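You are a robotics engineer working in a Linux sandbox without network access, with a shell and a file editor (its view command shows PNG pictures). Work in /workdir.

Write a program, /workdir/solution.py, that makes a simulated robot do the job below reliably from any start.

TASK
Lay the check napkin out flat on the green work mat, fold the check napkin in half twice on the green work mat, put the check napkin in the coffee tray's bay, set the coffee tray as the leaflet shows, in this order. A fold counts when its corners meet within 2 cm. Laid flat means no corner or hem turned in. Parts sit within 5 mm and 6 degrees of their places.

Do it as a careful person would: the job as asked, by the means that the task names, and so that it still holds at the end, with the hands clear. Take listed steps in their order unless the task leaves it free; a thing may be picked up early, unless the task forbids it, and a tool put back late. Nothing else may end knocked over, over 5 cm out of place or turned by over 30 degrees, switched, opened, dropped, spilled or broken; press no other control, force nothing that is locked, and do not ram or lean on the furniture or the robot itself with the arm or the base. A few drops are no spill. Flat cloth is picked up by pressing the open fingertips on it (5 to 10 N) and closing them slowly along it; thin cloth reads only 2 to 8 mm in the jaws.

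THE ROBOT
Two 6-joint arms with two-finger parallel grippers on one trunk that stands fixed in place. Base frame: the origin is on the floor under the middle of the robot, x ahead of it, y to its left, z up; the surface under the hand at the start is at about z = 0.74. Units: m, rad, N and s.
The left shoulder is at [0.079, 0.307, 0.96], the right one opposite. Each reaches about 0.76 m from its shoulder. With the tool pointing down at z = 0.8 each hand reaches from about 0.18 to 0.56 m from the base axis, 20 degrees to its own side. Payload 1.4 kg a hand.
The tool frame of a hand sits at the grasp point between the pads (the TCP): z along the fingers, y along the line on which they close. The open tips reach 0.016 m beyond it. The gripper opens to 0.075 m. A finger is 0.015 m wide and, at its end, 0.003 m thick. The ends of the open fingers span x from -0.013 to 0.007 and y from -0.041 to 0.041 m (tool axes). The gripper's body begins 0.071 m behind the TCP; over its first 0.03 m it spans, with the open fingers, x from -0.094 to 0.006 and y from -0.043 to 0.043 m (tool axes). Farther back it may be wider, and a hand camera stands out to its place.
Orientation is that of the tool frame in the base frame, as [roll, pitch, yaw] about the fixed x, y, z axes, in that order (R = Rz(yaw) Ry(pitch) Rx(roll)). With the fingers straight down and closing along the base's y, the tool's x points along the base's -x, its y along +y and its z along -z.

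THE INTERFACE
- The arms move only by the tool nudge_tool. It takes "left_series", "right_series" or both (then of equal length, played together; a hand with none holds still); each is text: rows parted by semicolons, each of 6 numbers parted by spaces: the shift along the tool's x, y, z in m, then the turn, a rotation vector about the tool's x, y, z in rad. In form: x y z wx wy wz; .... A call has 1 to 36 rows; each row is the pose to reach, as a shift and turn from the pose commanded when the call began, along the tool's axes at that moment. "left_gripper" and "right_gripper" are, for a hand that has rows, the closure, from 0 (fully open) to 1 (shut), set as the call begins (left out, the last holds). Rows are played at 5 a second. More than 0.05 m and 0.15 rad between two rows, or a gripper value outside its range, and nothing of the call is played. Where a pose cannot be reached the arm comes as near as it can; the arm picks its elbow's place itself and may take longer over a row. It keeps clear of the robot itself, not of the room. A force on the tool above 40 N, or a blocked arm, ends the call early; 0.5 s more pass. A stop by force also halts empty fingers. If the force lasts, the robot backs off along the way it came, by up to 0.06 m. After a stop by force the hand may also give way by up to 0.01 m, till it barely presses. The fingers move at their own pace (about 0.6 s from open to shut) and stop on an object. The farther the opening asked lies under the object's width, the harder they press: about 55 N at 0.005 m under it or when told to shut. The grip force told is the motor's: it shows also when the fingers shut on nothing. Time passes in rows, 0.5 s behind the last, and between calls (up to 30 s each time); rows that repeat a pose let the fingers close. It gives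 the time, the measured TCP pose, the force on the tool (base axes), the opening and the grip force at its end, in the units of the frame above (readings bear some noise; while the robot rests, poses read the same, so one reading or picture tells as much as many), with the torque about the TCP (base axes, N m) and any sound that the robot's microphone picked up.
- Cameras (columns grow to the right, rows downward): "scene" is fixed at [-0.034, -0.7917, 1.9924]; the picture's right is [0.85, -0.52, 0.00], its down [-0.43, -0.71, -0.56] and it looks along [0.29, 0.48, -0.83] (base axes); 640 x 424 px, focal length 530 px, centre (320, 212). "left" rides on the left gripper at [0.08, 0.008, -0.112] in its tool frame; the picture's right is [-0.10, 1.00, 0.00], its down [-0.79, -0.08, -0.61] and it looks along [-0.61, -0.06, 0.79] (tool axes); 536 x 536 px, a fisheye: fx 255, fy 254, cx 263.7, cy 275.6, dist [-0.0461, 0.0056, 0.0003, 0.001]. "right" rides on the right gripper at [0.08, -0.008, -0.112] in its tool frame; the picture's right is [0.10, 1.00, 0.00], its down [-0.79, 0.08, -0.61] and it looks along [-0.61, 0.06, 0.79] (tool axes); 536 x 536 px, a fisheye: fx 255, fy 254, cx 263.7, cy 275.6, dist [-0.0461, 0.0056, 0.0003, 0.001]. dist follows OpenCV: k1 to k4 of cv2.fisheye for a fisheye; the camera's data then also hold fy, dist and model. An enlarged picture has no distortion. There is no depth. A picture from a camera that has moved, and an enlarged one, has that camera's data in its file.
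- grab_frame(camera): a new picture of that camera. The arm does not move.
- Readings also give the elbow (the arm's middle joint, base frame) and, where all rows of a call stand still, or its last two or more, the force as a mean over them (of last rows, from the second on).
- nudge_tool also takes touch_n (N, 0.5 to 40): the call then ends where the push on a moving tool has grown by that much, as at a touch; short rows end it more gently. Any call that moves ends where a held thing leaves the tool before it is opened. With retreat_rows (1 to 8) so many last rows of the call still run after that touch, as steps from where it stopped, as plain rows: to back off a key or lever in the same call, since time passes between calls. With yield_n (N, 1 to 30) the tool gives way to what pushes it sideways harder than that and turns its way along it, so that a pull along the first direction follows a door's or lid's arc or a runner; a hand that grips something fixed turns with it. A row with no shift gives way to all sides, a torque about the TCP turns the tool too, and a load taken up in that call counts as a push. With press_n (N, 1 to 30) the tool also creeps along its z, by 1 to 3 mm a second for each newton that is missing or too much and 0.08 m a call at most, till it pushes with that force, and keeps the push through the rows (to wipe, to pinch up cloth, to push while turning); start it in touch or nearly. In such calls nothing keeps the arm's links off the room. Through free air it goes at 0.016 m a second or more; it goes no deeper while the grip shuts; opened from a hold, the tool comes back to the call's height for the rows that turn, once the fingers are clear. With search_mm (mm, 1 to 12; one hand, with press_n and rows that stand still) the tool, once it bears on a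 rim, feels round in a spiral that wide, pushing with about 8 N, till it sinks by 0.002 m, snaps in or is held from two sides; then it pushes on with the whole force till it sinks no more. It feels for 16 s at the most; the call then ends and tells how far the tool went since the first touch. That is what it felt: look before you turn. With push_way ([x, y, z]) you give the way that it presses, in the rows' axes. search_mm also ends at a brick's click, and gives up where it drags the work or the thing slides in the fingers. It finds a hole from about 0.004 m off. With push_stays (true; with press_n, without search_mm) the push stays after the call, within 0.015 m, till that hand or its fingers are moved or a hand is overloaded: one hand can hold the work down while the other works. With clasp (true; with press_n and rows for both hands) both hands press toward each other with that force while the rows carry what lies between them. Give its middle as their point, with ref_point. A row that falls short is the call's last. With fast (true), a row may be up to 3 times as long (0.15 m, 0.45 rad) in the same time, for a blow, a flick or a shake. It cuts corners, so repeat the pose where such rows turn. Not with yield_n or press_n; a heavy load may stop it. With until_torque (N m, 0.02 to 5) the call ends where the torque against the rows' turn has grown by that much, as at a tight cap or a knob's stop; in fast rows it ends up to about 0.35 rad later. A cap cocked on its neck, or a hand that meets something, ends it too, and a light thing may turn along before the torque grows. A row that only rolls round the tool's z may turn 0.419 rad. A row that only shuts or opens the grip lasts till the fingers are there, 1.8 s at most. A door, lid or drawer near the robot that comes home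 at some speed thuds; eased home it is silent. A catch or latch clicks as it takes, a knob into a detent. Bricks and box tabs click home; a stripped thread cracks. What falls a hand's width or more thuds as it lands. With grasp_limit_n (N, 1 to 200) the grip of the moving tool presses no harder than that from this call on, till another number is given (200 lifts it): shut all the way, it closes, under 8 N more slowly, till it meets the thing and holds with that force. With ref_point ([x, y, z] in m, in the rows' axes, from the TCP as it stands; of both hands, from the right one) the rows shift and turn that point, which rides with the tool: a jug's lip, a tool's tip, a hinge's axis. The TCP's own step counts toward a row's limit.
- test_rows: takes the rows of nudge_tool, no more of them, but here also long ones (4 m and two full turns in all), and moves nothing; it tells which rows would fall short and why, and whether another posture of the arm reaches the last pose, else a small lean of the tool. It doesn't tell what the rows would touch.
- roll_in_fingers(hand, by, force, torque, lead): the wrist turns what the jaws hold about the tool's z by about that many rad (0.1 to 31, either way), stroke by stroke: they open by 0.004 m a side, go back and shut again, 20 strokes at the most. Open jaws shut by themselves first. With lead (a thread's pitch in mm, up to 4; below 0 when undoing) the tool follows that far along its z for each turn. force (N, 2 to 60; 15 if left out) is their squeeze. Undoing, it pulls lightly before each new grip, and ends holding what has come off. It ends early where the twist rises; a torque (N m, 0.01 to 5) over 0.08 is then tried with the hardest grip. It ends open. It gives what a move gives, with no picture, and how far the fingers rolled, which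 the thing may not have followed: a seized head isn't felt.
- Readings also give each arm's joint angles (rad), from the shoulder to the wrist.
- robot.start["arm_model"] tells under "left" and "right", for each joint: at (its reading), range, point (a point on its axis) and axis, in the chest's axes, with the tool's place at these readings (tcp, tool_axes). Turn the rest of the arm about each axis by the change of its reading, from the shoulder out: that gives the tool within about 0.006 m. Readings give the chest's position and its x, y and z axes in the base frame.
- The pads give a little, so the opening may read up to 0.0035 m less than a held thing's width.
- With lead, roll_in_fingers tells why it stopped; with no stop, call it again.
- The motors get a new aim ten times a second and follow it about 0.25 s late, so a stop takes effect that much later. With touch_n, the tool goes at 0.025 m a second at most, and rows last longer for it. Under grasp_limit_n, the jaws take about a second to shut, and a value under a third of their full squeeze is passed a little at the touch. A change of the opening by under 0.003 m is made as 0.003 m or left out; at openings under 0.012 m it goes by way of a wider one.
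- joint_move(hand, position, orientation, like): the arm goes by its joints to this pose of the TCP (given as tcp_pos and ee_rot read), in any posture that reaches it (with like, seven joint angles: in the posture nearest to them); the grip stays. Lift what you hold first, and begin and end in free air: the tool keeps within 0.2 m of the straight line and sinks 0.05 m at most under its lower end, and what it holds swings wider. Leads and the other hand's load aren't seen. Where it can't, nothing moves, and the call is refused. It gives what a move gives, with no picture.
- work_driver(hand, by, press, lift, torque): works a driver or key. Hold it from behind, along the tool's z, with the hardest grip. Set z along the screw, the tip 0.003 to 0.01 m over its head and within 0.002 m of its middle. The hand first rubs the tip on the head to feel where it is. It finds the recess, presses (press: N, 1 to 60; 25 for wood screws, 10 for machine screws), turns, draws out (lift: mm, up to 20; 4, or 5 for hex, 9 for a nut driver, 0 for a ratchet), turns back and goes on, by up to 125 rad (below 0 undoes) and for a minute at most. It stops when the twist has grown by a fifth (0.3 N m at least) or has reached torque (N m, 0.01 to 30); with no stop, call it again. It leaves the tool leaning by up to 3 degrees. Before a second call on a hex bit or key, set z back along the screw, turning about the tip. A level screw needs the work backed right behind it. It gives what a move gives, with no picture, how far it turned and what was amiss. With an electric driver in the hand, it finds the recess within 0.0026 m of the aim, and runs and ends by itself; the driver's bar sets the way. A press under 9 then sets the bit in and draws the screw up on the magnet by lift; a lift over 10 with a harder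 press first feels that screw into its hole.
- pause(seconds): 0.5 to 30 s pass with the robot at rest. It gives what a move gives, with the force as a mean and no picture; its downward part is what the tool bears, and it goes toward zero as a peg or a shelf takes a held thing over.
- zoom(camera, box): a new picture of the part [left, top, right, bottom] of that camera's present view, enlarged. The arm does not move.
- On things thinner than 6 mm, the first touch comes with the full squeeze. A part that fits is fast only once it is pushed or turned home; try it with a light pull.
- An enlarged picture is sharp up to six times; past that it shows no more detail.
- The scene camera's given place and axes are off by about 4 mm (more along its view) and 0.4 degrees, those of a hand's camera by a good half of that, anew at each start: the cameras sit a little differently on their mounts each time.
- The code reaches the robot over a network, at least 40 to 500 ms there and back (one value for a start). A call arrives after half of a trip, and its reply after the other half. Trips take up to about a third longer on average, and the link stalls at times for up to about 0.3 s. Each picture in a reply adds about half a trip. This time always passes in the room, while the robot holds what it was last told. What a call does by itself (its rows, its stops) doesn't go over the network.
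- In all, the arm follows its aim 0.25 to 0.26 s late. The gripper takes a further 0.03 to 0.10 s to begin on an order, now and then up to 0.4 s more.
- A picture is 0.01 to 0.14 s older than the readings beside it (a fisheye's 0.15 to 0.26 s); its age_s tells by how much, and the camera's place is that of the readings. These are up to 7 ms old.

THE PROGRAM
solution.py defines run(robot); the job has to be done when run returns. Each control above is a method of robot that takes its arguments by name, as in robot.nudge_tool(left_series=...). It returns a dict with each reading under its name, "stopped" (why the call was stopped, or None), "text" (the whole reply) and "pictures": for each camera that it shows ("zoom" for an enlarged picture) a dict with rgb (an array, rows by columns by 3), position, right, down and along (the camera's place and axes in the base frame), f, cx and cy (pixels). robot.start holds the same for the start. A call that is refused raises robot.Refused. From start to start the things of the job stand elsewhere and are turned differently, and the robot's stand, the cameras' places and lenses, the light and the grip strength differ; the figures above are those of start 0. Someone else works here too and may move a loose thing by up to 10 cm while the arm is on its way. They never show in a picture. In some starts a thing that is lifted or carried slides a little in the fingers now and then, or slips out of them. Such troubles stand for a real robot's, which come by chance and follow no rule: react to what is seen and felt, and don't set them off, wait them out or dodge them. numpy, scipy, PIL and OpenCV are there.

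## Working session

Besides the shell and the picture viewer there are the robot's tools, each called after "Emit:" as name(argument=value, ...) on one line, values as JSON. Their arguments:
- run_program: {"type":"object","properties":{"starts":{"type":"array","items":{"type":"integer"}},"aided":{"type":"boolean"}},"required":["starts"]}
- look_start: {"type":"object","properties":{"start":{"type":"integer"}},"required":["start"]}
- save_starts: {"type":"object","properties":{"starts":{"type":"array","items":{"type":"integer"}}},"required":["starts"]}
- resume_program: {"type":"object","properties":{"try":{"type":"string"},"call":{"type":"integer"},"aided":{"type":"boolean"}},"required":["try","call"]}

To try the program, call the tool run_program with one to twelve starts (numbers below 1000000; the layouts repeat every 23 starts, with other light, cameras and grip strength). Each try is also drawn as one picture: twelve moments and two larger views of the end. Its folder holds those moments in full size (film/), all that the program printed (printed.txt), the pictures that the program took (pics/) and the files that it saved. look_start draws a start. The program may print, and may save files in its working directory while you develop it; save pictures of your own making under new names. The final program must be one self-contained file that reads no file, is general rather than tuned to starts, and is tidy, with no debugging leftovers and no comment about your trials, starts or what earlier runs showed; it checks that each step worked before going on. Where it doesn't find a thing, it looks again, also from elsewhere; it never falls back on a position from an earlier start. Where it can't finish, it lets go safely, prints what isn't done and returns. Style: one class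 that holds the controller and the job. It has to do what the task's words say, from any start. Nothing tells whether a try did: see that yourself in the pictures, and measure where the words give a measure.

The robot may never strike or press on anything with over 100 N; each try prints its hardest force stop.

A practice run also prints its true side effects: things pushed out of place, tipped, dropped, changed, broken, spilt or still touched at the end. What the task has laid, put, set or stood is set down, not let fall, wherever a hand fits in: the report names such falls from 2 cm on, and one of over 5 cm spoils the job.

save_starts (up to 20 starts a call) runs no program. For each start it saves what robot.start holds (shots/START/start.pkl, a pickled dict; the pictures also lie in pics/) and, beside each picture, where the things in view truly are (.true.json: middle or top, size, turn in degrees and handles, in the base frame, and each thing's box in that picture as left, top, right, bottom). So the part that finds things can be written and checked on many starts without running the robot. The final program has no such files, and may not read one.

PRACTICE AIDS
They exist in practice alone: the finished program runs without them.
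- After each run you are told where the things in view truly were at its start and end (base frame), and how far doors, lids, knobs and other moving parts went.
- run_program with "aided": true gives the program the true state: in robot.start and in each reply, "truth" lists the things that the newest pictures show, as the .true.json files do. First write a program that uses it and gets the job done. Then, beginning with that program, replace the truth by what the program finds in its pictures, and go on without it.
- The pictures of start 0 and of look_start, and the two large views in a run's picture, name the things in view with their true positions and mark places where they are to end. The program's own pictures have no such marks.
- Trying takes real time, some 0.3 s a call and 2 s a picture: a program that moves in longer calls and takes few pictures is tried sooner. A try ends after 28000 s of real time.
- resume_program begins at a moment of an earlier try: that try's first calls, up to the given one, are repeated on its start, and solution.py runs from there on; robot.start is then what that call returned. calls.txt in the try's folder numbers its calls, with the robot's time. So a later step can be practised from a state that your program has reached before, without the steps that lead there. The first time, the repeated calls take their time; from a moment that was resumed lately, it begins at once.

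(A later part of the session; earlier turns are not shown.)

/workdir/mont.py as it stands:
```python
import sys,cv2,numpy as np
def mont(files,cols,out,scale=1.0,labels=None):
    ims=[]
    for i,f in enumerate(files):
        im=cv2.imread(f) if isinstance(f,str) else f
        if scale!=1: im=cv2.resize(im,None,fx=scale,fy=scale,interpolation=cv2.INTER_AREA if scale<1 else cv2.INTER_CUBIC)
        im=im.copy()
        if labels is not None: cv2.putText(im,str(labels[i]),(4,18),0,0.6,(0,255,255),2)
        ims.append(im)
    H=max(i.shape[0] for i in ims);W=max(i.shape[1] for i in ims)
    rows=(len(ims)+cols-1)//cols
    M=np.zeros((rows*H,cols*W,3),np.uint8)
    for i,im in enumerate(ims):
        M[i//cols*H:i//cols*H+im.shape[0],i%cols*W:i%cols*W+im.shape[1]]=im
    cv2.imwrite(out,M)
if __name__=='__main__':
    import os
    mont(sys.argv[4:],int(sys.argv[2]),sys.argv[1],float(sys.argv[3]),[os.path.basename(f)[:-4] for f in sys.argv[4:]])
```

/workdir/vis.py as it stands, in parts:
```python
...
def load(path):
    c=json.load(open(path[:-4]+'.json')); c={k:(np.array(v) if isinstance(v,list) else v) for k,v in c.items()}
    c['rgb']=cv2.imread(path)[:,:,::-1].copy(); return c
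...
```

```bash
cd /workdir; cat src/l_cloth.py src/dev.py ex.py e.py mk.sh res.sh
```

```text
    # ------------------------------------------------------------ handling the napkin

    def read_napkin(self, view, middle, half=0.29):
        off_limits = [(self.tray, TRAY_HALF + 0.008), (self.crockery, CROCKERY_HALF + 0.008)]
        return read_napkin(view, middle, off_limits, half)

    def find_napkin(self):
        """Look at the napkin from above, and from elsewhere till a view shows all of it."""
        work = self.work + [NAPKIN / 2, 0]
        place, best = self.napkin_at, None
        for hand, z, back, aside in (("right", 1.04, 0.12, 0), ("right", 1.08, 0.12, -0.15), ("left", 1.06, 0.12, 0.1),
                                     ("left", 1.08, 0.18, 0.25), ("right", 1.08, 0.18, -0.3)):
            place = place if best or place is self.napkin_at and not aside else work + [0, aside]
            self.travel({h: self.viewpoint(h, place, z, back) if h == hand else self.parked(h) for h in HANDS}, hold=1)
            napkin = self.read_napkin(self.look(hand), place)
            if napkin and (not best or napkin["area"] > best["area"] or napkin["cut"].sum() < 8):
                best, place = napkin, napkin["middle"]
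                if napkin["cut"].sum() < 8:
                    break
        if not best:
            raise Trouble("the napkin isn't found")
        self.napkin_at = best["middle"]
        return best

    def refined(self, hand, napkin, place):
        """A place on the napkin, corrected by a close look from the hand that hovers over it."""
        closer = self.read_napkin(self.look(hand), place, 0.25)
        ahead = -0.012 * self.goal[hand][1][:2, 0]
        shift, fit = shift_between(napkin, closer, place + ahead) if closer else (np.zeros(2), 0)
        self.pr("SHIFT", hand, shift, fit)
        if fit < 0.7 or length(shift) > 0.035:
            raise Trouble("the napkin has moved")
        return place + shift

    def holds_cloth(self, hand):
        return 0.0007 < self.width(hand) < 0.02

    def press_on_cloth(self, grips, shifts=None):
        """Press the fingertips on the mat. The arms give a little toward their shoulders."""
        self.move({hand: standing(place + (shifts[hand] if shifts else 0) + 0.002 * unit(place - self.shoulder(hand)), 0.002, *stance)
                   for hand, (place, *stance) in grips.items()},
                  pace=0.015, push=dict.fromkeys(grips, -7 * UP), slips=True)

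    def work_jaws(self, grips, start, end, outward):
        """Take the pressed jaws from one opening to another, while each hand moves so that only
        its outward fingertip slides."""
        for width in np.linspace(start, end, 5)[1:]:
            self.press_on_cloth(grips, {hand: (width - start) / 2 * outward[hand] for hand in grips})
            self.jaws(dict.fromkeys(grips, width), grasp_limit_n=30, slips=True)

    def pinch(self, napkin, grips, opening=PINCH, outward=None):
        """Pinch up the napkin; grips maps a hand to (place, heading, lean[, tilt]). With outward,
        only the fingertip on that side slides."""
        def at(z):
            return {hand: standing(place, z, *stance) for hand, (place, *stance) in grips.items()}

        self.travel(at(0.085), opening=dict.fromkeys(grips, opening), hold=1)
        grips = {hand: (self.refined(hand, napkin, place), *stance) for hand, (place, *stance) in grips.items()}
        self.move(at(0.022), pace=0.03)
        self.settle(grips, within=0.002, tries=2)
        self.press_on_cloth(grips)
        self.snap("press")
        if outward:
            self.work_jaws(grips, opening, 0, outward)
        for limit in (30, 200):
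            self.jaws(dict.fromkeys(grips, 0), grasp_limit_n=limit, slips=True)
        self.snap("shut")
        self.move({hand: self.raised(hand, TABLE + 0.012) for hand in grips}, pace=0.01, slips=True)
        self.pr("W", [self.width(hand) for hand in grips])
        if not all(map(self.holds_cloth, grips)):
            self.move(at(0.004), pace=0.01)
            self.let_go()
            raise Trouble("a pinch came up empty")

    def scoop(self, napkin, edge, inward, tilt):
        """Take all layers at an edge: one fingertip holds them down while the other, set on the
        mat beside them, pushes them up against it. Gives the place of the grip."""
        grip = (edge + (PLEAT - SCOOP / 2) * inward, heading_of(inward) - 90, 0, tilt)
        self.pinch(napkin, {"right": grip}, SCOOP, {"right": -inward})
        return self.goal["right"][0][:2]

    def let_go(self, opening=PINCH):
        self.jaws(dict.fromkeys(HANDS, opening))
        self.snap("open")
        self.move({hand: self.raised(hand) for hand in HANDS})

    def span(self):
        return length(self.pose("left")[0] - self.pose("right")[0])

    def held(self, grips, middle, z, span, along=90, lean=10):
        """Both hands' poses, with the line from the right to the left one turned to a heading."""
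        turn = wrap(along - heading_of(grips["left"][0] - grips["right"][0]))
        poses = {}
        for hand, (_, heading, _) in grips.items():
            place = middle + SIDE[hand] * span / 2 * way(along)
            bearing = heading_of(place - self.shoulder(hand))
            heading = bearing + np.clip(wrap(heading - bearing) + turn, -103, 103)
            facing = -SIDE[hand] * way(along) @ way(heading)
            poses[hand] = at_height(place, TABLE + z), pointing(heading, lean + facing * np.clip(250 * (0.24 - span), 0, 25))
        return poses

    def lay(self, grips, start, end, drop, span, tilt, lean=10):
        """Lay what hangs by its drop from both hands, drawing it from one place to another. The
        fingertips tilt ahead, so that a hem can't roll under, or back, so that a fold lies even."""
        run, back = length(end - start), unit(start - end)
        spare = max(run - drop - 0.02, 0)
        steps = [(run, drop + 0.015, 0), (run - 0.03 - 0.7 * spare, drop - 0.015 - 0.2 * spare, 0),
                 (0.058 + 0.5 * spare, 0.055, 1), (0.008 + 0.5 * spare, 0.02, 1), (0.004, 0.012, 1), (0, 0.006, 1)]
        poses = [{hand: (tip, rotation(share * np.radians(tilt) * np.cross(UP, np.r_[back, 0])) @ axes)
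                  for hand, (tip, axes) in self.held(grips, end + s * back, z, span, lean=lean).items()}
                 for s, z, share in steps]
        self.move(poses[0], pace=0.035, hold=3)
        self.move({hand: [pose[hand] for pose in poses[1:]] for hand in HANDS}, pace=0.028)
        self.snap("down")

    def grips_near(self, hand, napkin, tip, line):
        """Grips on a tip of the outline, as (cost, (place, heading, lean)). A pinch takes best
        where it closes along the weave with both fingertips on the cloth."""
        places = napkin["places"][napkin["mask"] & (length(napkin["places"] - tip) < 0.06)]
        places = places[np.argsort(length(places - tip))]
        weave = looked_up(napkin, "weave", places).mean()
        inward = unit(places.mean(0) - tip)
        options = [(tip + 0.02 * inward, heading_of(inward) + turn, cost)
                   for turn, cost in ((0, 50), (180, 55), (45, 75), (-45, 75), (90, 90), (-90, 90))]
        for heading in np.degrees(np.angle(weave)) / 4 + np.arange(0, 360, 90) if abs(weave) > 0.4 else ():
            feet = placed(np.r_[0, 0, heading], [[-0.006, 0.02], [0.01, 0.02], [-0.006, -0.02], [0.01, -0.02]])
            fits = looked_up(napkin, "depth", places[:, None] + feet).min(1) > 0.005
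            if fits.any() and length(places[fits.argmax()] - tip) < 0.048:
                options.append((places[fits.argmax()], heading, 12 * abs(np.sin(np.radians(heading - line)))))
        grips = []
        for place, heading, cost in sorted(options, key=lambda option: option[2]):
            stance = len(grips) < 3 and self.stance(
                hand, place, [(heading + turn, abs(turn)) for turn in (0, 10, -10)], most_lean=40)
            for lean in (stance[1], stance[1] + 20) if stance else ():
                if lean <= 40:
                    grips.append((cost + 0.7 * lean, (place, stance[0], lean)))
        return grips

    def has_room(self, grips):
        """Whether the hands can take these grips and carry the napkin by them."""
        span = length(grips["left"][0] - grips["right"][0])
        down = {hand: standing(place, 0.0, *stance) for hand, (place, *stance) in grips.items()}
        up = self.held(grips, self.work + [0.15, 0], 0.33, span - PINCH)
        return span > 0.12 and min(self.room(down), self.room(up)) > 0.01

    def hem_grips(self, napkin, tried):
        """Grips that close along the best hem near its two ends, or None. Hems near the places
        in tried come last."""
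        plans = []
        for worth, ends in hems_of(napkin) if napkin["area"] > 0.37 else ():
            grips = {}
            for hand, (place, heading) in zip(HANDS, sorted(ends, key=lambda end: -end[0][1])):
                heading = wrap(2 * (heading + 90)) / 2
                stance = self.stance(hand, place, [(heading + turn, abs(turn)) for turn in (0, 10, -10)], most_lean=40)
                if stance:
                    grips[hand] = place, *stance
            if len(grips) == 2 and self.has_room(grips):
                middle = (ends[0][0] + ends[1][0]) / 2
                cost = sum(0.1 * abs(heading) + 0.2 * lean for _, heading, lean in grips.values())
                cost += sum(70 * (length(middle - place) < 0.07) for place in tried)
                plans.append((500 * worth - cost, len(plans), grips))
                self.pr("  hem", round(500 * worth), round(cost), [(g[0].round(3), round(g[1]), g[2]) for g in grips.values()])
        return max(plans)[2] if plans and max(plans)[0] > 0 else None

    def tip_grips(self, napkin, tried):
        """Grips on both ends of the napkin's longest reach that the hands can get at."""
        pairs = [(length(left - right) - 0.1 * abs(unit(left - right)[0])
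                  - sum(0.2 * (length((left + right) / 2 - place) < 0.03) for place in tried), left, right)
                 for left, right in permutations(tips_of(napkin), 2) if left[1] > right[1]]
        for _, left, right in sorted(pairs, key=lambda pair: -pair[0]):
            line = heading_of(left - right)
            choices = product(self.grips_near("left", napkin, left, line), self.grips_near("right", napkin, right, line))
            for choice in sorted(choices, key=lambda choice: choice[0][0] + choice[1][0]):
                grips = dict(zip(HANDS, (grip for _, grip in choice)))
                if self.has_room(grips):
                    return grips
        raise Trouble("the napkin is out of reach")

    def hang(self, grips, middle):
        """Lift the napkin and draw it taut between the hands. Gives their distance."""
        over = np.array([self.work[0] + 0.15, middle])
        span = min(self.span() - 0.006, 0.28)
        self.travel(self.held(grips, over, 0.345, span), height=TABLE + 0.15, pace=0.035)
        while span < 0.34 and span - self.span() < 0.006:
            span += 0.008 if span < 0.25 else 0.015
            self.move(self.held(grips, over, 0.345, span))
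        self.pr("SPAN", span, self.span())
        self.nap("hang")
        return self.span() - 0.003

    def spread_by_tips(self, napkin, grips):
        """Lift the heap by two tips and draw it out toward the robot. Gives where it was held."""
        self.pinch(napkin, grips)
        span = self.hang(grips, self.work[1])
        end = self.work + [0.026, 0]
        self.lay(grips, self.work + [0.36, 0], end, 0.24 if span > 0.3 else 0.3, span, 30)
        self.let_go()
        return end

    def spread_by_hem(self, napkin, grips):
        """Lift the napkin by a hem, lay it down with the same face up and stroke out the pinches.
        Gives where it was held."""
        left, right = (grips[hand][0] for hand in HANDS)
        away = (napkin["middle"] - left) @ way(heading_of(left - right) + 90) > 0
        self.pinch(napkin, grips, outward={hand: SIDE[hand] * way(grips[hand][1] + 90) for hand in HANDS})
        span = self.hang(grips, self.work[1])
        near = self.work[0]
        start, end = np.array([[x, self.work[1]] for x in (
            (max(near - 0.04, 0.22), near + 0.31) if away else (near + 0.36, near + 0.01))])
        down = {}
        for hand in HANDS:
            place = end + SIDE[hand] * span / 2 * way(90)
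            down[hand] = place, *(self.stance(hand, place, [(0, 0), (-10 * SIDE[hand], 10)], (TABLE, TABLE + 0.05)) or (0, 45))
        self.lay(grips, start, end, 0.32, span, max(lean for _, _, lean in down.values()) - 10 if away else 0)
        self.press_on_cloth(down)
        self.work_jaws(down, 0, PINCH + self.P.get("extra", 0.002), {hand: SIDE[hand] * way(90) for hand in HANDS})
        self.snap("ironed")
        self.move({hand: self.raised(hand) for hand in HANDS})
        return end

    def lies_flat(self, napkin):
        corners, short, stray = quadrangle(napkin)
        sides = length(corners - np.roll(corners, 1, 0))
        skew = length(corners[0] - corners[2]) - length(corners[1] - corners[3])
        self.pr("QUAD area %.2f" % napkin["area"], corners.round(3).tolist(), "short", short.round(3), "stray %.3f" % stray, "sides", sides.round(3), "skew %.3f" % skew)
        return short.max() < 0.009 and stray < 0.009 and np.abs(sides - NAPKIN).max() < 0.016

    def flatten(self):
        tried = []
        for _ in range(self.P.get("passes", 12)):
            napkin = self.find_napkin()
            if self.lies_flat(napkin):
                return napkin
            grips, spread = self.hem_grips(napkin, tried), self.spread_by_hem
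            if not grips:
                grips, spread = self.tip_grips(napkin, tried), self.spread_by_tips
            try:
                tried = [spread(napkin, grips)]
                self.napkin_at = self.work + [NAPKIN / 2, 0]
            except Trouble as trouble:
                self.pr("FAILED", trouble)
                tried.append((grips["left"][0] + grips["right"][0]) / 2)
                self.let_go()
        raise Trouble("the napkin doesn't lie flat")

    def fold_lengthwise(self, napkin):
        """Pinch up both ends of the middle line, lift the napkin by them and lay it down double."""
        middles = side_middles(napkin)
        first = (middles @ way(90)).argmax()
        right, left = halving_thread(napkin, heading_of(middles[first] - middles[first - 2]))
        line = heading_of(left - right)
        grips = {hand: (end - SIDE[hand] * 0.012 * way(line), line + 90 + 90 * SIDE[hand], 10)
                 for hand, end in zip(HANDS, (left, right))}
        self.pinch(napkin, grips)
        left, right = (self.goal[hand][0][:2] for hand in HANDS)
        span = length(left - right)
        self.move(self.held(grips, (left + right) / 2, 0.205, span, line), pace=0.025)
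        self.pr("SPAN", span, self.span())
        self.nap("hang")
        self.lay(grips, self.fold_at + [0.255, 0], self.fold_at, 0.175, span, -25)
        self.let_go(0.02)
        self.napkin_at = self.fold_at + [NAPKIN / 4, 0]

    def fold_over(self, napkin):
        """Carry the right end of the doubled napkin over onto its left end and stroke it out."""
        hand = "right"
        start, end = sorted(side_middles(napkin), key=lambda middle: middle[1])[::3]
        across = unit(end - start)
        heading = heading_of(across) - 90
        landing = end - PLEAT * across
        self.travel({hand: standing(landing, 0.085, heading), "left": self.parked("left")}, opening={hand: SCOOP}, hold=1)
        landing = self.refined(hand, napkin, landing) + self.P.get("over", 0.002) * across
        grip = self.scoop(napkin, start, across, 2)
        radius = length(landing - grip) / 2
        self.move({hand: [standing(grip + (1 - np.cos(angle)) / 2 * (landing - grip),
                                   0.012 + 0.85 * radius * np.sin(angle) ** 1.3, heading)
                          for angle in np.radians([15, 35, 60, 90, 120, 145, 165, 180])]}, pace=0.02)
        self.snap("down")
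        self.nap("down")
        self.jaws({hand: 0.05})
        lean = self.stance(hand, landing + 0.09 * across, [(heading, 0)], (TABLE + 0.01,))[1]
        self.move({hand: [standing(landing + (0.025 + ahead) * across, self.P.get("sweep", 0.012), heading, lean * share)
                          for ahead, share in ((0.025, 1), (0.06, 1))]}, pace=0.015)
        self.snap("swept")
        self.move({hand: self.raised(hand)})
        self.napkin_at = end - NAPKIN / 4 * across

    def put_in_bay(self, napkin):
        """Take the folded napkin by its last fold and draw it over the rim into the bay."""
        hand = "right"
        fold, hems = sorted(side_middles(napkin), key=lambda middle: middle[1])[::3]
        grip = self.scoop(napkin, fold, unit(hems - fold), 4)
        bay, heading = placed(self.tray, [BAY, 0]), self.tray[2]
        end = bay - (NAPKIN / 4 - PLEAT) * way(heading + 90)
        self.move({hand: [(at_height(grip, TABLE + 0.06), self.goal[hand][1])] + [
            standing(end + back * way(heading + 90), z, heading) for back, z in ((0.19, 0.06), (0.04, 0.06), (0, 0.026))]},
            pace=0.022)
        self.jaws({hand: 0.06})
        self.move({hand: self.raised(hand)})

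import pickle, time
np.set_printoptions(precision=4,suppress=True,linewidth=170)
A=np.array
class Tap:
    def __init__(s,robot,job): s.r=robot; s.job=job; s.start=robot.start; s.Refused=getattr(robot,'Refused',Exception); s.n=0
    def __getattr__(s,name):
        def f(**k):
            r=getattr(s.r,name)(**k); s.n+=1
            if r.get('truth') is not None: s.job.truth=r['truth']
            return r
        return f
class Dev(CoffeeJob):
    def __init__(s,robot):
        s.logf=open('log.txt','w'); s.t0=time.time(); s.truth=robot.start.get('truth'); s.nv=0
        CoffeeJob.__init__(s,Tap(robot,s))
    def pr(s,*a): print(*a,file=s.logf,flush=True)
    def play(s,series,opening=None,**o):
        import sys
        f=sys._getframe(1); names=[]
        while f and len(names)<3:
            if f.f_code.co_name not in('move','travel','<lambda>'): names.append(f.f_code.co_name)
            f=f.f_back
        try: CoffeeJob.play(s,series,opening,**o)
        except Trouble as e:
            s.pr('TROUBLE',e,[(k,v) for k,v in s.reply.items() if 'out of reach' in k]); raise
        finally:
            for h in series:
                p,R=s.pose(h)
                s.pr(' ','<'.join(names[:2]),'c%d'%s.robot.n,'t',s.reply['clock'],int(time.time()-s.t0),h[0],p.round(3),'err',((p-s.goal[h][0])*1000).round(0),'F',s.reply[h+'_contact_force'],'w',s.width(h),s.reply[h+'_grip_force'])
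    def look(s,camera):
        v=CoffeeJob.look(s,camera); s.nv+=1
        import sys
        d={k:x for k,x in v.items() if k!='rgb'}; d['truth']=s.truth; d['by']=sys._getframe(1).f_code.co_name; d['png']=cv2.imencode('.png',v['rgb'])[1]; d['widths']={h:s.width(h) for h in HANDS}; d['poses']={h:s.pose(h) for h in HANDS}
        pickle.dump(d,open('view%03d.pkl'%s.nv,'wb')); s.pr('  view',s.nv,camera,d['by'])
        return v
    def sight_tray(s,view,guess=None):
        t=time.process_time(); r=CoffeeJob.sight_tray(s,view,guess)
        s.pr('SIGHT',view['camera'],None if r is None else s.tray.round(4),len(s.trays),[np.r_[np.degrees(s.arms[h]['error'][:6]),1000*s.arms[h]['error'][6:]].round(1).tolist() for h in HANDS],'cpu %.1f'%(time.process_time()-t)); return r
    def thing(s,n):
        t=s.truth['things'] if isinstance(s.truth,dict) else s.truth
        return [x for x in t if x['name']==n][0]
    def nap(s,tag=''):
        n=[x for x in (s.truth['things'] if isinstance(s.truth,dict) else s.truth or []) if x['name']=='check napkin']
        if not n: return np.zeros((0,3))
        n=n[0]; s.pr('NAP',tag,n['own_corners'],n['lies_open'],n['top_z']); return np.array(n['own_corners'])

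    def save(s,tag):
        d={k:v for k,v in s.__dict__.items() if k not in('robot','logf','reply','t0')}; d['calls']=s.robot.n
        pickle.dump(d,open('state_%s.pkl'%tag,'wb')); s.pr('SAVED',tag,'call',s.robot.n,'clock',s.reply['clock'])
    def top(s,hand,place,tag='',z=1.04,back=0.12,turn=0):
        s.travel({hand:s.viewpoint(hand,A(place),z,back,turn)},hold=1); v=s.look(hand)
        im=from_above(v,grid(place,0.27,0.001),TABLE+0.002)[::-1,::-1,::-1].astype(np.uint8).copy()
        C=s.nap(tag)
        for i,c in enumerate(C): cv2.putText(im,str(i),(int(270-(c[1]-place[1])*1000)-4,int(270-(c[0]-place[0])*1000)+4),0,0.45,(255,0,0),1)
        cv2.imwrite('top%03d_%s.png'%(s.nv,tag),im); return C
    P={}
    def snap(s,tag):
        for h in s.P.get('snap',()):
            im=s.robot.grab_frame(camera=h)['pictures'][h]['rgb']; s.ns=getattr(s,'ns',0)+1
            cv2.imwrite('snap%03d_%s_%s.png'%(s.ns,h[0],tag),im[110:340,130:400,::-1])
    def find_napkin(s):
        n=CoffeeJob.find_napkin(s); C=s.nap('look')
        im=cv2.resize(np.ascontiguousarray(n['rgb'][::-1,::-1,::-1]).astype(np.uint8),None,fx=1.5,fy=1.5); top=n['places'][-1,-1]
        px=lambda p:tuple(int(x) for x in np.rint(((top-A(p)[:2])[::-1]/CELL+.5)*1.5-.5))
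        for i,c in enumerate(C): cv2.putText(im,str(i),px(c+A([-.005,.005,0])),0,0.45,(255,0,0),1)
        s.im=im; s.top_=top; s.imname='top%03d.png'%s.nv; cv2.imwrite(s.imname,im); s.save('v%d'%s.nv); return n
    def pinch(s,napkin,grips,*a,**k):
        px=lambda p:tuple(int(x) for x in np.rint(((s.top_-A(p)[:2])[::-1]/CELL+.5)*1.5-.5))
        for p,h,*l in grips.values():
            for sg in(1,-1): cv2.line(s.im,px(p+sg*.02*way(h+90)-.006*way(h)),px(p+sg*.02*way(h+90)+.01*way(h)),(0,0,0),2)
        cv2.imwrite(s.imname,s.im); return CoffeeJob.pinch(s,napkin,grips,*a,**k)
def resumed(robot,path):
    s=Dev.__new__(Dev); s.__dict__.update(pickle.load(open(path,'rb'))); s.logf=open('log.txt','w'); s.t0=time.time()
    s.robot=Tap(robot,s); s.robot.n=s.calls; s.reply=robot.start
    if 'home' not in s.arms['left']:
        for h,arm in s.arms.items(): arm['error']=np.zeros(12); arm['home']=inverse(arm,[0.35,0.3*SIDE[h],0.9],pointing(0))[0]
        s.calibrate(); s.calibrate(); s.mounts={h:(A([0.0804,0.0079*SIDE[h],-0.128]),None) for h in HANDS}
    return s
def variant():
    import glob
    return max(int(f.split('/')[-1][:3]) for f in glob.glob('/workdir/runs/*'))
def lay_out(j):
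    low=placed(j.crockery,CROCKERY_HALF*A([[1,-1],[-1,-1]]))[:,1].min()
    j.work=A([max(j.mat_edge+0.035,0.28),min(0.0,low-0.25)]); j.napkin_at=j.work+[0.16,0]
    x=max(j.mat_edge+0.03,0.305); j.fold_at=A([x,min(j.work[1],np.sqrt(.512**2-(x+.066)**2)-.415)])
def begin(robot):
    j=Dev(robot); j.survey(); lay_out(j)
    j.slide_tray(A([j.work[0]+0.205,min(j.work[1]-0.42,j.fold_at[1]-.37),0.])); return j
def dist(j,tag):
    C=j.nap(); j.pr('DIST',tag,sorted(int(round(1000*length(C[a]-C[b]))) for a in range(4) for b in range(a)))
def rel(j,tag):
    C=j.nap(); j.pr('REL',tag,(1000*(C-C.mean(0))).round().astype(int).tolist()); dist(j,tag)
def lay4(j,tag):
    C=j.nap(); j.pr('L',tag,'y',(1000*(C[:,1]-C[1,1])).round().astype(int).tolist(),'x',(1000*(C[:,0]-C[1,0])).round().astype(int).tolist(),'z',(1000*(C[:,2]-TABLE)).round().astype(int).tolist(),'y1 %.3f'%C[1,1],'hand',j.pose('right')[0].round(3),j.width('right'))
def carry(j,n,tilt=4,pleat=PLEAT,gap=.005,steps=4,ahead=0,lift=.06,shut=0):
    h='right'; fold,hems=sorted(side_middles(n),key=lambda m:m[1])[::3]; u=unit(hems-fold); op=pleat+gap
    p=fold+(pleat-op/2)*u; st=(heading_of(u)-90,0,tilt)
    j.travel({h:standing(p,.085,*st)},opening={h:op},hold=1); p=j.refined(h,n,p); g={h:(p,*st)}
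    j.move({h:standing(p,.022,*st)},pace=.03); j.settle([h],tries=2); lay4(j,'above'); j.press_on_cloth(g); lay4(j,'press'); j.snap('press')
    for w in np.linspace(op,shut,steps+1)[1:]:
        j.press_on_cloth(g,{h:((op-w)/2+ahead*(op-w)/op)*u}); j.jaws({h:w},grasp_limit_n=30,slips=True); lay4(j,'w'); j.snap('w')
    if not shut: j.jaws({h:0},grasp_limit_n=200,slips=True)
    grip=j.goal[h][0][:2]; j.move({h:j.raised(h,TABLE+.012)},pace=.01,slips=True); lay4(j,'up')
    bay,hd=placed(j.tray,[BAY,0]),j.tray[2]; end=bay-(NAPKIN/4-pleat)*way(hd+90)
    j.move({h:[(at_height(grip,TABLE+lift),j.goal[h][1]),standing(end+.19*way(hd+90),lift,hd)]},pace=.022); lay4(j,'drag'); j.snap('drag')
    j.move({h:[standing(end+.04*way(hd+90),lift,hd),standing(end,.026,hd)]},pace=.022); lay4(j,'in'); j.snap('in')
    j.jaws({h:.06}); lay4(j,'open'); j.move({h:j.raised(h)}); j.top('right',bay,'bay'); lay4(j,'bay')
def run(robot):
    j=resumed(robot,'/workdir/runs/067_start6/state_v27.pkl'); j.P={'snap':('right',)}
    n=j.find_napkin(); lay4(j,'start')
    carry(j,n,**{68:{},69:dict(tilt=-1)}[variant()])
#!/bin/bash
# usage: mk.sh experiment.py
cat src/?_*.py | sed '/^def run(robot)/,$d' > solution.py; cat src/dev.py $1 >> solution.py; python3 -m py_compile solution.py
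#!/bin/bash
for r in "$@"; do echo "== $r"; grep -hv '^  ' runs/${r}_*/log.txt | grep -v '^SAVED\|^NAP  ' | cut -c1-200; tail -n 3 runs/${r}_*/printed.txt | cut -c1-200; done
```

```bash
cd /workdir; sed -n 78,125p src/k_motion.py; cat runs/068_start6/log.txt | grep -v '^  ' | cut -c1-200; cat runs/069_start6/log.txt | grep -v '^  ' | cut -c1-200; cat runs/069_start6/printed.txt | tail; ls runs/069_start6
```

```text
        series = {}
        for hand, (joints, _) in plans.items():
            arm, series[hand] = self.arms[hand], []
            for row in joints:
                arm["lag"] = np.clip(arm["lag"] + row - arm["joints"], -FRICTION_LAG, FRICTION_LAG)
                arm["joints"] = row
                series[hand].append(row + arm["lag"])
            if push and hand in push:
                jacobian = true_pose(arm, joints[-1:], arm["error"])[2][0]
                bend = jacobian[:, :3] @ push[hand] / STIFFNESS
                series[hand][-1] = series[hand][-1] + (len(joints) == 1) * bend
                series[hand] += [series[hand][-1] + share * bend for share in (0.5, 1.0) if len(joints) > 1]
            self.goal[hand] = rows[hand][-1]
        count = max(map(len, series.values())) + hold
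        self.play({hand: joints + joints[-1:] * (count - len(joints))
                   for hand, joints in series.items()}, opening, **options)

    def play(self, series, opening=None, slips=False, **options):
        """Send rows of joint angles as tool poses, within the limits of a row and of a call."""
        knots = {h: np.array([self.arms[h]["sent"], *rows]) for h, rows in series.items()}
        needs = []
        for hand, joints in knots.items():
            tcp, axes = forward(self.arms[hand], joints)[:2]
            needs += [length(np.diff(tcp, axis=0)) / 0.047,
                      length(rotation_vector(axes[:-1].transpose(0, 2, 1) @ axes[1:])) / 0.142]
        counts = np.maximum(np.ceil(np.max(needs, 0)), 1).astype(int)
        fine = {hand: np.vstack([np.linspace(a, b, n + 1)[1:] for a, b, n in zip(q, q[1:], counts)])
                for hand, q in knots.items()}
        for hand, width in (opening or {}).items():
            options[f"{hand}_gripper"] = float(np.clip(1 - width / JAW, 0, 1))
        for first in range(0, counts.sum(), 36):
            for hand, joints in fine.items():
                arm, joints = self.arms[hand], joints[first:first + 36]
                tcp, axes = forward(arm, joints)[:2]
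                start, frame = arm["aim"]
                rows = np.c_[(tcp - start) @ frame, rotation_vector(frame.T @ axes)]
                options[f"{hand}_series"] = ";".join(" ".join(f"{v:.6f}" for v in row) for row in rows)
                arm.update(sent=joints[-1], aim=(tcp[-1], axes[-1]))
            self.reply = self.robot.nudge_tool(**options)
            if self.reply["stopped"] or any("out of reach" in key for key in self.reply):
                for hand in series:
                    self.take_reading_as_goal(hand)
                if slips and "left the tool" in (self.reply["stopped"] or ""):
                    self.pr("SLIP")
                    return self.play({hand: [joints[-1]] for hand, joints in fine.items()})
                raise Trouble(self.reply["stopped"] or "an arm fell short")

    def jaws(self, opening, rows=1, **options):
NAP look [[0.456, 0.033, 0.741], [0.458, 0.036, 0.741], [0.451, 0.041, 0.747], [0.44, 0.033, 0.75]] 0.26 0.759
SAVED v28 call 170 clock 265.4
NAP  [[0.456, 0.033, 0.741], [0.458, 0.036, 0.741], [0.451, 0.041, 0.747], [0.44, 0.033, 0.75]] 0.26 0.759
L start y [-3, 0, 5, -3] x [-2, 0, -7, -18] z [1, 1, 7, 10] y1 0.036 hand [ 0.285 -0.114  1.04 ] 0.0497
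SHIFT right [-0.0019 -0.006 ] 0.97983927
NAP  [[0.456, 0.033, 0.741], [0.458, 0.036, 0.741], [0.451, 0.041, 0.747], [0.44, 0.033, 0.75]] 0.26 0.759
L above y [-3, 0, 5, -3] x [-2, 0, -7, -18] z [1, 1, 7, 10] y1 0.036 hand [ 0.379 -0.101  0.763] 0.0537
NAP  [[0.456, 0.033, 0.741], [0.458, 0.036, 0.741], [0.451, 0.041, 0.748], [0.44, 0.033, 0.75]] 0.26 0.759
L press y [-3, 0, 5, -3] x [-2, 0, -7, -18] z [1, 1, 8, 10] y1 0.036 hand [ 0.383 -0.099  0.741] 0.0537
NAP  [[0.456, 0.029, 0.741], [0.458, 0.032, 0.741], [0.451, 0.037, 0.747], [0.44, 0.028, 0.749]] 0.25 0.76
L w y [-3, 0, 5, -4] x [-2, 0, -7, -18] z [1, 1, 7, 9] y1 0.032 hand [ 0.381 -0.097  0.74 ] 0.0394
NAP  [[0.456, 0.029, 0.741], [0.457, 0.031, 0.741], [0.45, 0.037, 0.747], [0.44, 0.028, 0.749]] 0.23 0.767
L w y [-2, 0, 6, -3] x [-1, 0, -7, -17] z [1, 1, 7, 9] y1 0.031 hand [ 0.379 -0.089  0.74 ] 0.0248
NAP  [[0.445, 0.044, 0.741], [0.446, 0.047, 0.741], [0.438, 0.052, 0.746], [0.43, 0.04, 0.748]] 0.23 0.769
L w y [-3, 0, 5, -7] x [-1, 0, -8, -16] z [1, 1, 6, 8] y1 0.047 hand [ 0.378 -0.082  0.741] 0.0138
NAP  [[0.445, 0.044, 0.741], [0.446, 0.047, 0.741], [0.438, 0.052, 0.747], [0.43, 0.038, 0.748]] 0.22 0.77
L w y [-3, 0, 5, -9] x [-1, 0, -8, -16] z [1, 1, 7, 8] y1 0.047 hand [ 0.377 -0.08   0.741] 0.0027
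NAP  [[0.444, 0.05, 0.741], [0.445, 0.053, 0.741], [0.438, 0.057, 0.747], [0.43, 0.042, 0.747]] 0.22 0.777
L up y [-3, 0, 4, -11] x [-1, 0, -7, -15] z [1, 1, 7, 7] y1 0.053 hand [ 0.376 -0.075  0.75 ] 0.0027
NAP  [[0.472, -0.29, 0.741], [0.473, -0.287, 0.741], [0.466, -0.283, 0.747], [0.455, -0.301, 0.747]] 0.19 0.829
L drag y [-3, 0, 4, -14] x [-1, 0, -7, -18] z [1, 1, 7, 7] y1 -0.287 hand [ 0.397 -0.399  0.801] 0.0027
NAP  [[0.481, -0.45, 0.747], [0.482, -0.451, 0.748], [0.476, -0.451, 0.753], [0.462, -0.469, 0.752]] 0.22 0.793
L in y [1, 0, 0, -18] x [-1, 0, -6, -20] z [7, 8, 13, 12] y1 -0.451 hand [ 0.402 -0.588  0.766] 0.0027
NAP  [[0.481, -0.45, 0.747], [0.481, -0.451, 0.748], [0.476, -0.45, 0.752], [0.462, -0.468, 0.752]] 0.25 0.771
L open y [1, 0, 1, -17] x [0, 0, -5, -19] z [7, 8, 12, 12] y1 -0.451 hand [ 0.402 -0.589  0.766] 0.0602
NAP bay [[0.481, -0.45, 0.747], [0.481, -0.451, 0.748], [0.476, -0.45, 0.752], [0.462, -0.468, 0.752]] 0.25 0.771
NAP  [[0.481, -0.45, 0.747], [0.481, -0.451, 0.748], [0.476, -0.45, 0.752], [0.462, -0.468, 0.752]] 0.25 0.771
L bay y [1, 0, 1, -17] x [0, 0, -5, -19] z [7, 8, 12, 12] y1 -0.451 hand [ 0.307 -0.485  1.04 ] 0.0602
NAP look [[0.456, 0.033, 0.741], [0.458, 0.036, 0.741], [0.451, 0.041, 0.747], [0.44, 0.033, 0.75]] 0.26 0.759
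SAVED v28 call 170 clock 265.4
NAP  [[0.456, 0.033, 0.741], [0.458, 0.036, 0.741], [0.451, 0.041, 0.747], [0.44, 0.033, 0.75]] 0.26 0.759
L start y [-3, 0, 5, -3] x [-2, 0, -7, -18] z [1, 1, 7, 10] y1 0.036 hand [ 0.285 -0.114  1.04 ] 0.0497
SHIFT right [-0.0016 -0.008 ] 0.98351693
NAP  [[0.456, 0.033, 0.741], [0.458, 0.036, 0.741], [0.451, 0.041, 0.747], [0.44, 0.033, 0.75]] 0.26 0.759
L above y [-3, 0, 5, -3] x [-2, 0, -7, -18] z [1, 1, 7, 10] y1 0.036 hand [ 0.376 -0.104  0.76 ] 0.0537
NAP  [[0.456, 0.033, 0.741], [0.458, 0.036, 0.741], [0.451, 0.041, 0.748], [0.44, 0.033, 0.75]] 0.26 0.759
L press y [-3, 0, 5, -3] x [-2, 0, -7, -18] z [1, 1, 8, 10] y1 0.036 hand [ 0.377 -0.104  0.741] 0.0537
NAP  [[0.456, 0.031, 0.741], [0.458, 0.034, 0.741], [0.451, 0.039, 0.747], [0.44, 0.031, 0.749]] 0.25 0.759
L w y [-3, 0, 5, -3] x [-2, 0, -7, -18] z [1, 1, 7, 9] y1 0.034 hand [ 0.376 -0.096  0.741] 0.0383
NAP  [[0.457, 0.029, 0.741], [0.459, 0.032, 0.741], [0.452, 0.037, 0.747], [0.441, 0.029, 0.749]] 0.24 0.764
L w y [-3, 0, 5, -3] x [-2, 0, -7, -18] z [1, 1, 7, 9] y1 0.032 hand [ 0.376 -0.092  0.742] 0.0262
SLIP
NAP  [[0.458, 0.029, 0.741], [0.46, 0.031, 0.741], [0.454, 0.036, 0.747], [0.443, 0.027, 0.748]] 0.23 0.768
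L w y [-2, 0, 5, -4] x [-2, 0, -6, -17] z [1, 1, 7, 8] y1 0.031 hand [ 0.374 -0.09   0.741] 0.0127
NAP  [[0.45, 0.056, 0.741], [0.452, 0.058, 0.741], [0.445, 0.062, 0.747], [0.436, 0.05, 0.748]] 0.23 0.764
L w y [-2, 0, 4, -8] x [-2, 0, -7, -16] z [1, 1, 7, 8] y1 0.058 hand [ 0.377 -0.079  0.741] 0.0027
NAP  [[0.449, 0.061, 0.741], [0.451, 0.063, 0.741], [0.444, 0.067, 0.747], [0.436, 0.054, 0.748]] 0.23 0.767
L up y [-2, 0, 4, -9] x [-2, 0, -7, -15] z [1, 1, 7, 8] y1 0.063 hand [ 0.378 -0.077  0.749] 0.0024
NAP  [[0.475, -0.269, 0.741], [0.476, -0.267, 0.741], [0.47, -0.262, 0.747], [0.461, -0.281, 0.746]] 0.21 0.813
L drag y [-2, 0, 5, -14] x [-1, 0, -6, -15] z [1, 1, 7, 6] y1 -0.267 hand [ 0.397 -0.396  0.796] 0.0024
NAP  [[0.483, -0.432, 0.747], [0.484, -0.432, 0.747], [0.478, -0.432, 0.753], [0.467, -0.451, 0.751]] 0.25 0.778
L in y [0, 0, 0, -19] x [-1, 0, -6, -17] z [7, 7, 13, 11] y1 -0.432 hand [ 0.402 -0.587  0.762] 0.0024
NAP  [[0.483, -0.431, 0.747], [0.484, -0.432, 0.747], [0.478, -0.431, 0.753], [0.466, -0.45, 0.751]] 0.25 0.77
L open y [1, 0, 1, -18] x [-1, 0, -6, -18] z [7, 7, 13, 11] y1 -0.432 hand [ 0.403 -0.588  0.761] 0.0605
NAP bay [[0.483, -0.431, 0.747], [0.484, -0.432, 0.747], [0.478, -0.431, 0.753], [0.466, -0.45, 0.751]] 0.25 0.77
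NAP  [[0.483, -0.431, 0.747], [0.484, -0.432, 0.747], [0.478, -0.431, 0.753], [0.466, -0.45, 0.751]] 0.25 0.77
L bay y [1, 0, 1, -18] x [-1, 0, -6, -18] z [7, 7, 13, 11] y1 -0.432 hand [ 0.304 -0.484  1.037] 0.0605
calls.txt
film
film.png
log.txt
pics
printed.txt
snap001_r_press.png
snap002_r_w.png
snap003_r_w.png
snap004_r_w.png
snap005_r_w.png
snap006_r_drag.png
snap007_r_in.png
solution.py
state_v28.pkl
top028.png
top030_bay.png
view028.pkl
view029.pkl
view030.pkl
```

```bash
cd /workdir; ls shots | head -40; python3 - <<'E'
import json,glob
f=sorted(glob.glob('shots/*/pics/*scene.true.json'))
print(len(f),f[:2])
d=json.load(open(f[0]))
for t in (d['things'] if isinstance(d,dict) else d): print(json.dumps(t)[:600])
E
```

```text
0
1
10
11
12
13
14
15
16
17
18
19
2
20
21
22
3
4
5
6
7
8
9
23 ['shots/0/pics/000_scene.true.json', 'shots/1/pics/000_scene.true.json']
{"name": "check napkin", "centre": [0.481, -0.065, 0.763], "corners": [[0.481, 0.06, 0.743], [0.372, -0.16, 0.741], [0.421, -0.207, 0.742], [0.52, 0.063, 0.743]], "top_z": 0.816, "own_corners": [[0.52, 0.063, 0.743], [0.489, -0.054, 0.74], [0.372, -0.16, 0.741], [0.527, -0.074, 0.751]], "lies_open": 0.2, "box": [316, 163, 371, 243]}
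{"name": "coffee tray's bay", "top": [0.476, -0.371, 0.746], "size": [0.234, 0.224], "yaw": -75.0}
{"name": "coffee tray", "centre": [0.567, -0.346, 0.75], "size": [0.25, 0.43, 0.02], "yaw": -75.0, "tilt": 0, "foot_top_z": [0.74, 0.76], "box": [339, 182, 509, 340]}
{"name": "blue coffee beaker", "centre": [0.34, 0.325, 0.771], "size": [0.054, 0.051, 0.052], "yaw": -94.0, "tilt": 0, "foot_top_z": [0.745, 0.797], "box": [227, 113, 245, 136]}
{"name": "blue coffee beaker", "centre": [0.419, 0.234, 0.771], "size": [0.054, 0.051, 0.052], "yaw": -94.0, "tilt": 0, "foot_top_z": [0.745, 0.797], "box": [263, 121, 281, 144]}
{"name": "cream pourer", "centre": [0.504, 0.229, 0.778], "size": [0.042, 0.042, 0.066], "yaw": -94.0, "tilt": 0, "foot_top_z": [0.745, 0.811], "box": [290, 110, 304, 134]}
{"name": "small tumbler", "centre": [0.51, 0.313, 0.782], "size": [0.047, 0.045, 0.075], "yaw": -94.0, "tilt": 0, "foot_top_z": [0.745, 0.82], "box": [277, 90, 293, 116]}
{"name": "small tumbler", "centre": [0.589, 0.223, 0.782], "size": [0.047, 0.045, 0.075], "yaw": -94.0, "tilt": 0, "foot_top_z": [0.745, 0.82], "box": [314, 98, 329, 123]}
{"name": "yellow sugar pot", "centre": [0.425, 0.319, 0.77], "size": [0.054, 0.054, 0.05], "yaw": -94.0, "tilt": 0, "foot_top_z": [0.745, 0.795], "box": [252, 104, 270, 127]}
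{"name": "sugar pot lid", "centre": [0.335, 0.24, 0.759], "size": [0.054, 0.054, 0.028], "yaw": -94.0, "tilt": 0, "foot_top_z": [0.745, 0.773], "box": [239, 140, 257, 154]}
{"name": "crockery tray", "centre": [0.465, 0.274, 0.746], "size": [0.19, 0.36, 0.012], "yaw": -94.0, "tilt": 0, "foot_top_z": [0.74, 0.752], "box": [217, 88, 337, 166]}
```

```bash
cd /workdir; ./res.sh 067 | tail -32; grep -v '^  ' runs/065_start6/log.txt | grep 'NAP\|REL\|SHIFT\|DIST' | tail -22 | cut -c1-170
```

```text
QUAD area 1.05 [[0.288, -0.305], [0.612, -0.275], [0.587, 0.059], [0.236, 0.019]] short [0.004 0.002 0.004 0.019] stray 0.013 sides [0.328 0.325 0.335 0.353] skew -0.007
DIAG look 468 470 span 0.6246 [[0.0, -0.5, 0.0], [-0.8, -0.9, -1.2]]
DIAG pressed 468 470 span 0.3910 [[0.3, 0.8, 7.6], [0.1, 0.4, 8.2]]
DIAG pulled 0.013 468 475 span 0.3991 [[-4.9, 0.3, 7.6], [1.6, 2.2, 5.0]]
DIAG pulled 0.026 453 483 span 0.4143 [[-3.9, 0.1, 7.0], [2.4, 1.7, 4.8]]
DIAG released 451 474 span 0.4132 [[2.7, -0.7, -1.9], [-2.1, 0.1, 0.0]]
NAP look [[0.26, 0.016, 0.744], [0.581, 0.065, 0.741], [0.612, -0.266, 0.742], [0.287, -0.306, 0.741]] 0.94 0.75
QUAD area 0.99 [[0.289, -0.303], [0.609, -0.262], [0.587, 0.07], [0.264, 0.011]] short [0.002 0.001 0.004 0.001] stray 0.004 sides [0.315 0.323 0.333 0.328] skew 0.037
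DIAG look 451 473 span 0.6200 [[-0.8, -0.5, -1.4], [-1.0, 0.0, -1.3]]
NAP look [[0.26, 0.016, 0.744], [0.581, 0.065, 0.741], [0.612, -0.266, 0.742], [0.287, -0.306, 0.741]] 0.94 0.75
SHIFT left [ 0.001  -0.0071] 0.9711604
SHIFT right [ 0.0008 -0.006 ] 0.9823717
W [0.0019, 0.0019]
SPAN 0.28360685477876973 0.284397107097405
NAP hang [[0.425, 0.036, 0.792], [0.434, 0.033, 0.789], [0.439, -0.297, 0.811], [0.43, -0.29, 0.797]] 0.11 0.959
NAP look [[0.455, 0.033, 0.742], [0.456, 0.034, 0.743], [0.444, -0.296, 0.741], [0.426, -0.29, 0.741]] 0.48 0.753
REL fold1 [[10, 163, 0], [11, 164, 1], [-1, -166, -1], [-19, -160, -1]]
DIST fold1 [2, 19, 324, 325, 329, 330]
QUAD area 0.51 [[0.294, -0.293], [0.453, -0.29], [0.467, 0.044], [0.301, 0.044]] short [0.007 0.01  0.007 0.002] stray 0.009 sides [0.336 0.159 0.334 0.166] skew 0.012
SHIFT right [-0.0079 -0.0057] 0.98205584
SHIFT right [-0.0009 -0.0078] 0.9842636
W [0.0027]
NAP down [[0.455, 0.033, 0.742], [0.456, 0.033, 0.743], [0.431, -0.046, 0.76], [0.415, -0.044, 0.744]] 0.25 0.777
NAP look [[0.456, 0.033, 0.741], [0.458, 0.036, 0.741], [0.451, 0.041, 0.747], [0.44, 0.033, 0.75]] 0.26 0.759
REL fold2 [[5, -3, -4], [7, 0, -4], [0, 5, 2], [-11, -3, 5]]
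DIST fold2 [4, 10, 11, 14, 18, 20]
QUAD area 0.27 [[0.293, -0.12], [0.466, -0.12], [0.458, 0.048], [0.293, 0.048]] short [0.006 0.001 0.009 0.009] stray 0.006 sides [0.168 0.173 0.168 0.164] skew -0.006
SHIFT right [-0.0016 -0.004 ] 0.9855093
W [0.0027]
NAP bay [[0.452, -0.442, 0.75], [0.452, -0.45, 0.75], [0.448, -0.451, 0.754], [0.438, -0.47, 0.753]] 0.25 0.775
REL bay [[5, 11, -2], [5, 3, -2], [1, 2, 2], [-10, -17, 1]]
DIST bay [6, 8, 11, 21, 25, 31]
SHIFT left [-0.0002 -0.0067] 0.96876734
SHIFT right [ 0.0008 -0.005 ] 0.9806045
NAP hang [[0.429, 0.039, 0.79], [0.442, 0.031, 0.789], [0.451, -0.3, 0.788], [0.45, -0.289, 0.79]] 0.09 0.954
NAP look [[0.454, 0.043, 0.741], [0.455, 0.037, 0.743], [0.457, -0.297, 0.742], [0.455, -0.286, 0.741]] 0.5 0.751
NAP  [[0.454, 0.043, 0.741], [0.455, 0.037, 0.743], [0.457, -0.297, 0.742], [0.455, -0.286, 0.741]] 0.5 0.751
REL fold1 [[-1, 169, -1], [0, 163, 1], [2, -171, 0], [0, -160, -1]]
NAP  [[0.454, 0.043, 0.741], [0.455, 0.037, 0.743], [0.457, -0.297, 0.742], [0.455, -0.286, 0.741]] 0.5 0.751
DIST fold1 [6, 11, 323, 329, 334, 340]
SHIFT right [-0.0087 -0.0042] 0.9815095
SHIFT right [-0.0006 -0.0061] 0.9855283
NAP down [[0.454, 0.041, 0.741], [0.456, 0.036, 0.743], [0.445, -0.035, 0.748], [0.449, -0.03, 0.745]] 0.26 0.78
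NAP look [[0.454, 0.041, 0.741], [0.456, 0.036, 0.744], [0.454, 0.044, 0.751], [0.456, 0.018, 0.753]] 0.26 0.778
NAP  [[0.454, 0.041, 0.741], [0.456, 0.036, 0.744], [0.454, 0.044, 0.751], [0.456, 0.018, 0.753]] 0.26 0.778
REL fold2 [[-1, 6, -6], [1, 1, -3], [-1, 9, 4], [1, -17, 6]]
NAP  [[0.454, 0.041, 0.741], [0.456, 0.036, 0.744], [0.454, 0.044, 0.751], [0.456, 0.018, 0.753]] 0.26 0.778
DIST fold2 [6, 10, 11, 20, 26, 26]
SHIFT right [-0.0016 -0.004 ] 0.9845871
NAP bay [[0.47, -0.438, 0.749], [0.472, -0.448, 0.751], [0.469, -0.444, 0.755], [0.477, -0.478, 0.759]] 0.25 0.783
NAP  [[0.47, -0.438, 0.749], [0.472, -0.448, 0.751], [0.469, -0.444, 0.755], [0.477, -0.478, 0.759]] 0.25 0.783
REL bay [[-2, 14, -4], [0, 4, -2], [-3, 8, 2], [5, -26, 6]]
NAP  [[0.47, -0.438, 0.749], [0.472, -0.448, 0.751], [0.469, -0.444, 0.755], [0.477, -0.478, 0.759]] 0.25 0.783
DIST bay [6, 9, 10, 31, 35, 42]
```

```bash
cd /workdir; ls runs/067_start6; cat big.py; cat lib.py
```

```text
calls.txt
film
film.png
log.txt
pics
printed.txt
solution.py
state_bay.pkl
state_v16.pkl
state_v17.pkl
state_v18.pkl
state_v19.pkl
state_v20.pkl
state_v21.pkl
state_v24.pkl
state_v27.pkl
top016.png
top017.png
top018.png
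top019.png
top020.png
top021.png
top024.png
top027.png
top029_bay.png
view016.pkl
view017.pkl
view018.pkl
view019.pkl
view020.pkl
view021.pkl
view022.pkl
view023.pkl
view024.pkl
view025.pkl
view026.pkl
view027.pkl
view028.pkl
view029.pkl
from lib import *
import sys,os
ims=[];names=[]; H=float(os.environ.get('H',.2)); cell=2*H/int(os.environ.get('S',420))
for a in sys.argv[2:]:
    r,n=a.split(':'); v=loadview(glob.glob(f'runs/{r}')[0]+'/view%03d.pkl'%int(n)); t=thing(v['truth'],'check napkin'); c=A(t['centre'][:2])
    im=bgr(from_above(v,grid(c,H,cell),TABLE+0.002)); m=len(im)//2
    for i,p in enumerate(t['own_corners']):
        q=(int(m-(p[1]-c[1])/cell),int(m-(p[0]-c[0])/cell)); cv2.circle(im,q,2,(255,0,0),-1); cv2.putText(im,'%d z%d'%(i,(p[2]-.74)*1000),(q[0]+3,q[1]+(12*i-15 if t['lies_open']<.6 else 0)),0,.4,(255,0,0),1)
    ims.append(im[:2*m-1,:2*m-1]); names.append(a+' %.2f top%d'%(t['lies_open'],(t['top_z']-.74)*1000))
mont(ims,int(sys.argv[1]),'v/a.png',1,names)
import glob,pickle,json
src=''.join(open(f).read() for f in sorted(glob.glob('/workdir/src/?_*.py')))
exec(src)
np.set_printoptions(precision=4,suppress=True,linewidth=170)
from mont import mont
A=np.array
def loadview(f):
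    d=pickle.load(open(f,'rb')); d['rgb']=cv2.imdecode(d.pop('png'),1); return d
def things(st): return json.load(open(f'/workdir/shots/{st%23}/pics/000_scene.true.json'))['things']
def thing(t,n):
    t=t['things'] if isinstance(t,dict) else t
    r=[x for x in t if x['name']==n]; return r[0] if r else None
class Fake:
    def __init__(s,st): s.start=pickle.load(open(f'/workdir/shots/{st}/start.pkl','rb'))
    def grab_frame(s,camera): return s.start
_lv=loadview
def loadview(f):
    d=_lv(f)
    if d['camera']!='scene': d.setdefault('opening',d['widths'][d['camera']])
    return d
def bgr(rgb): return np.ascontiguousarray(rgb[::-1,::-1,::-1]).astype(np.uint8)
def limits(v):
    out=[]
    for n,h in(('coffee tray',TRAY_HALF),('crockery tray',CROCKERY_HALF)):
        t=thing(v['truth'],n) if v.get('truth') else None
        if t: out.append((A([*t['centre'][:2],t['yaw']+90]),h+0.008))
    return out
def draw(n,k=1.5):
    rgb=n['rgb'].copy(); rgb[~n['free']]*=0.5; im=cv2.resize(bgr(rgb),None,fx=k,fy=k); top=n['places'][-1,-1]
    px=lambda p:tuple(int(x) for x in np.rint(((top-A(p)[:2])[::-1]/CELL+.5)*k-.5))
    return im,px
```

```bash
cd /workdir; H=.2 S=520 python3 big.py 3 067_start6:21 067_start6:24 067_start6:27 065_start6:15 065_start6:18 065_start6:21
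```

```text
(no output)
```

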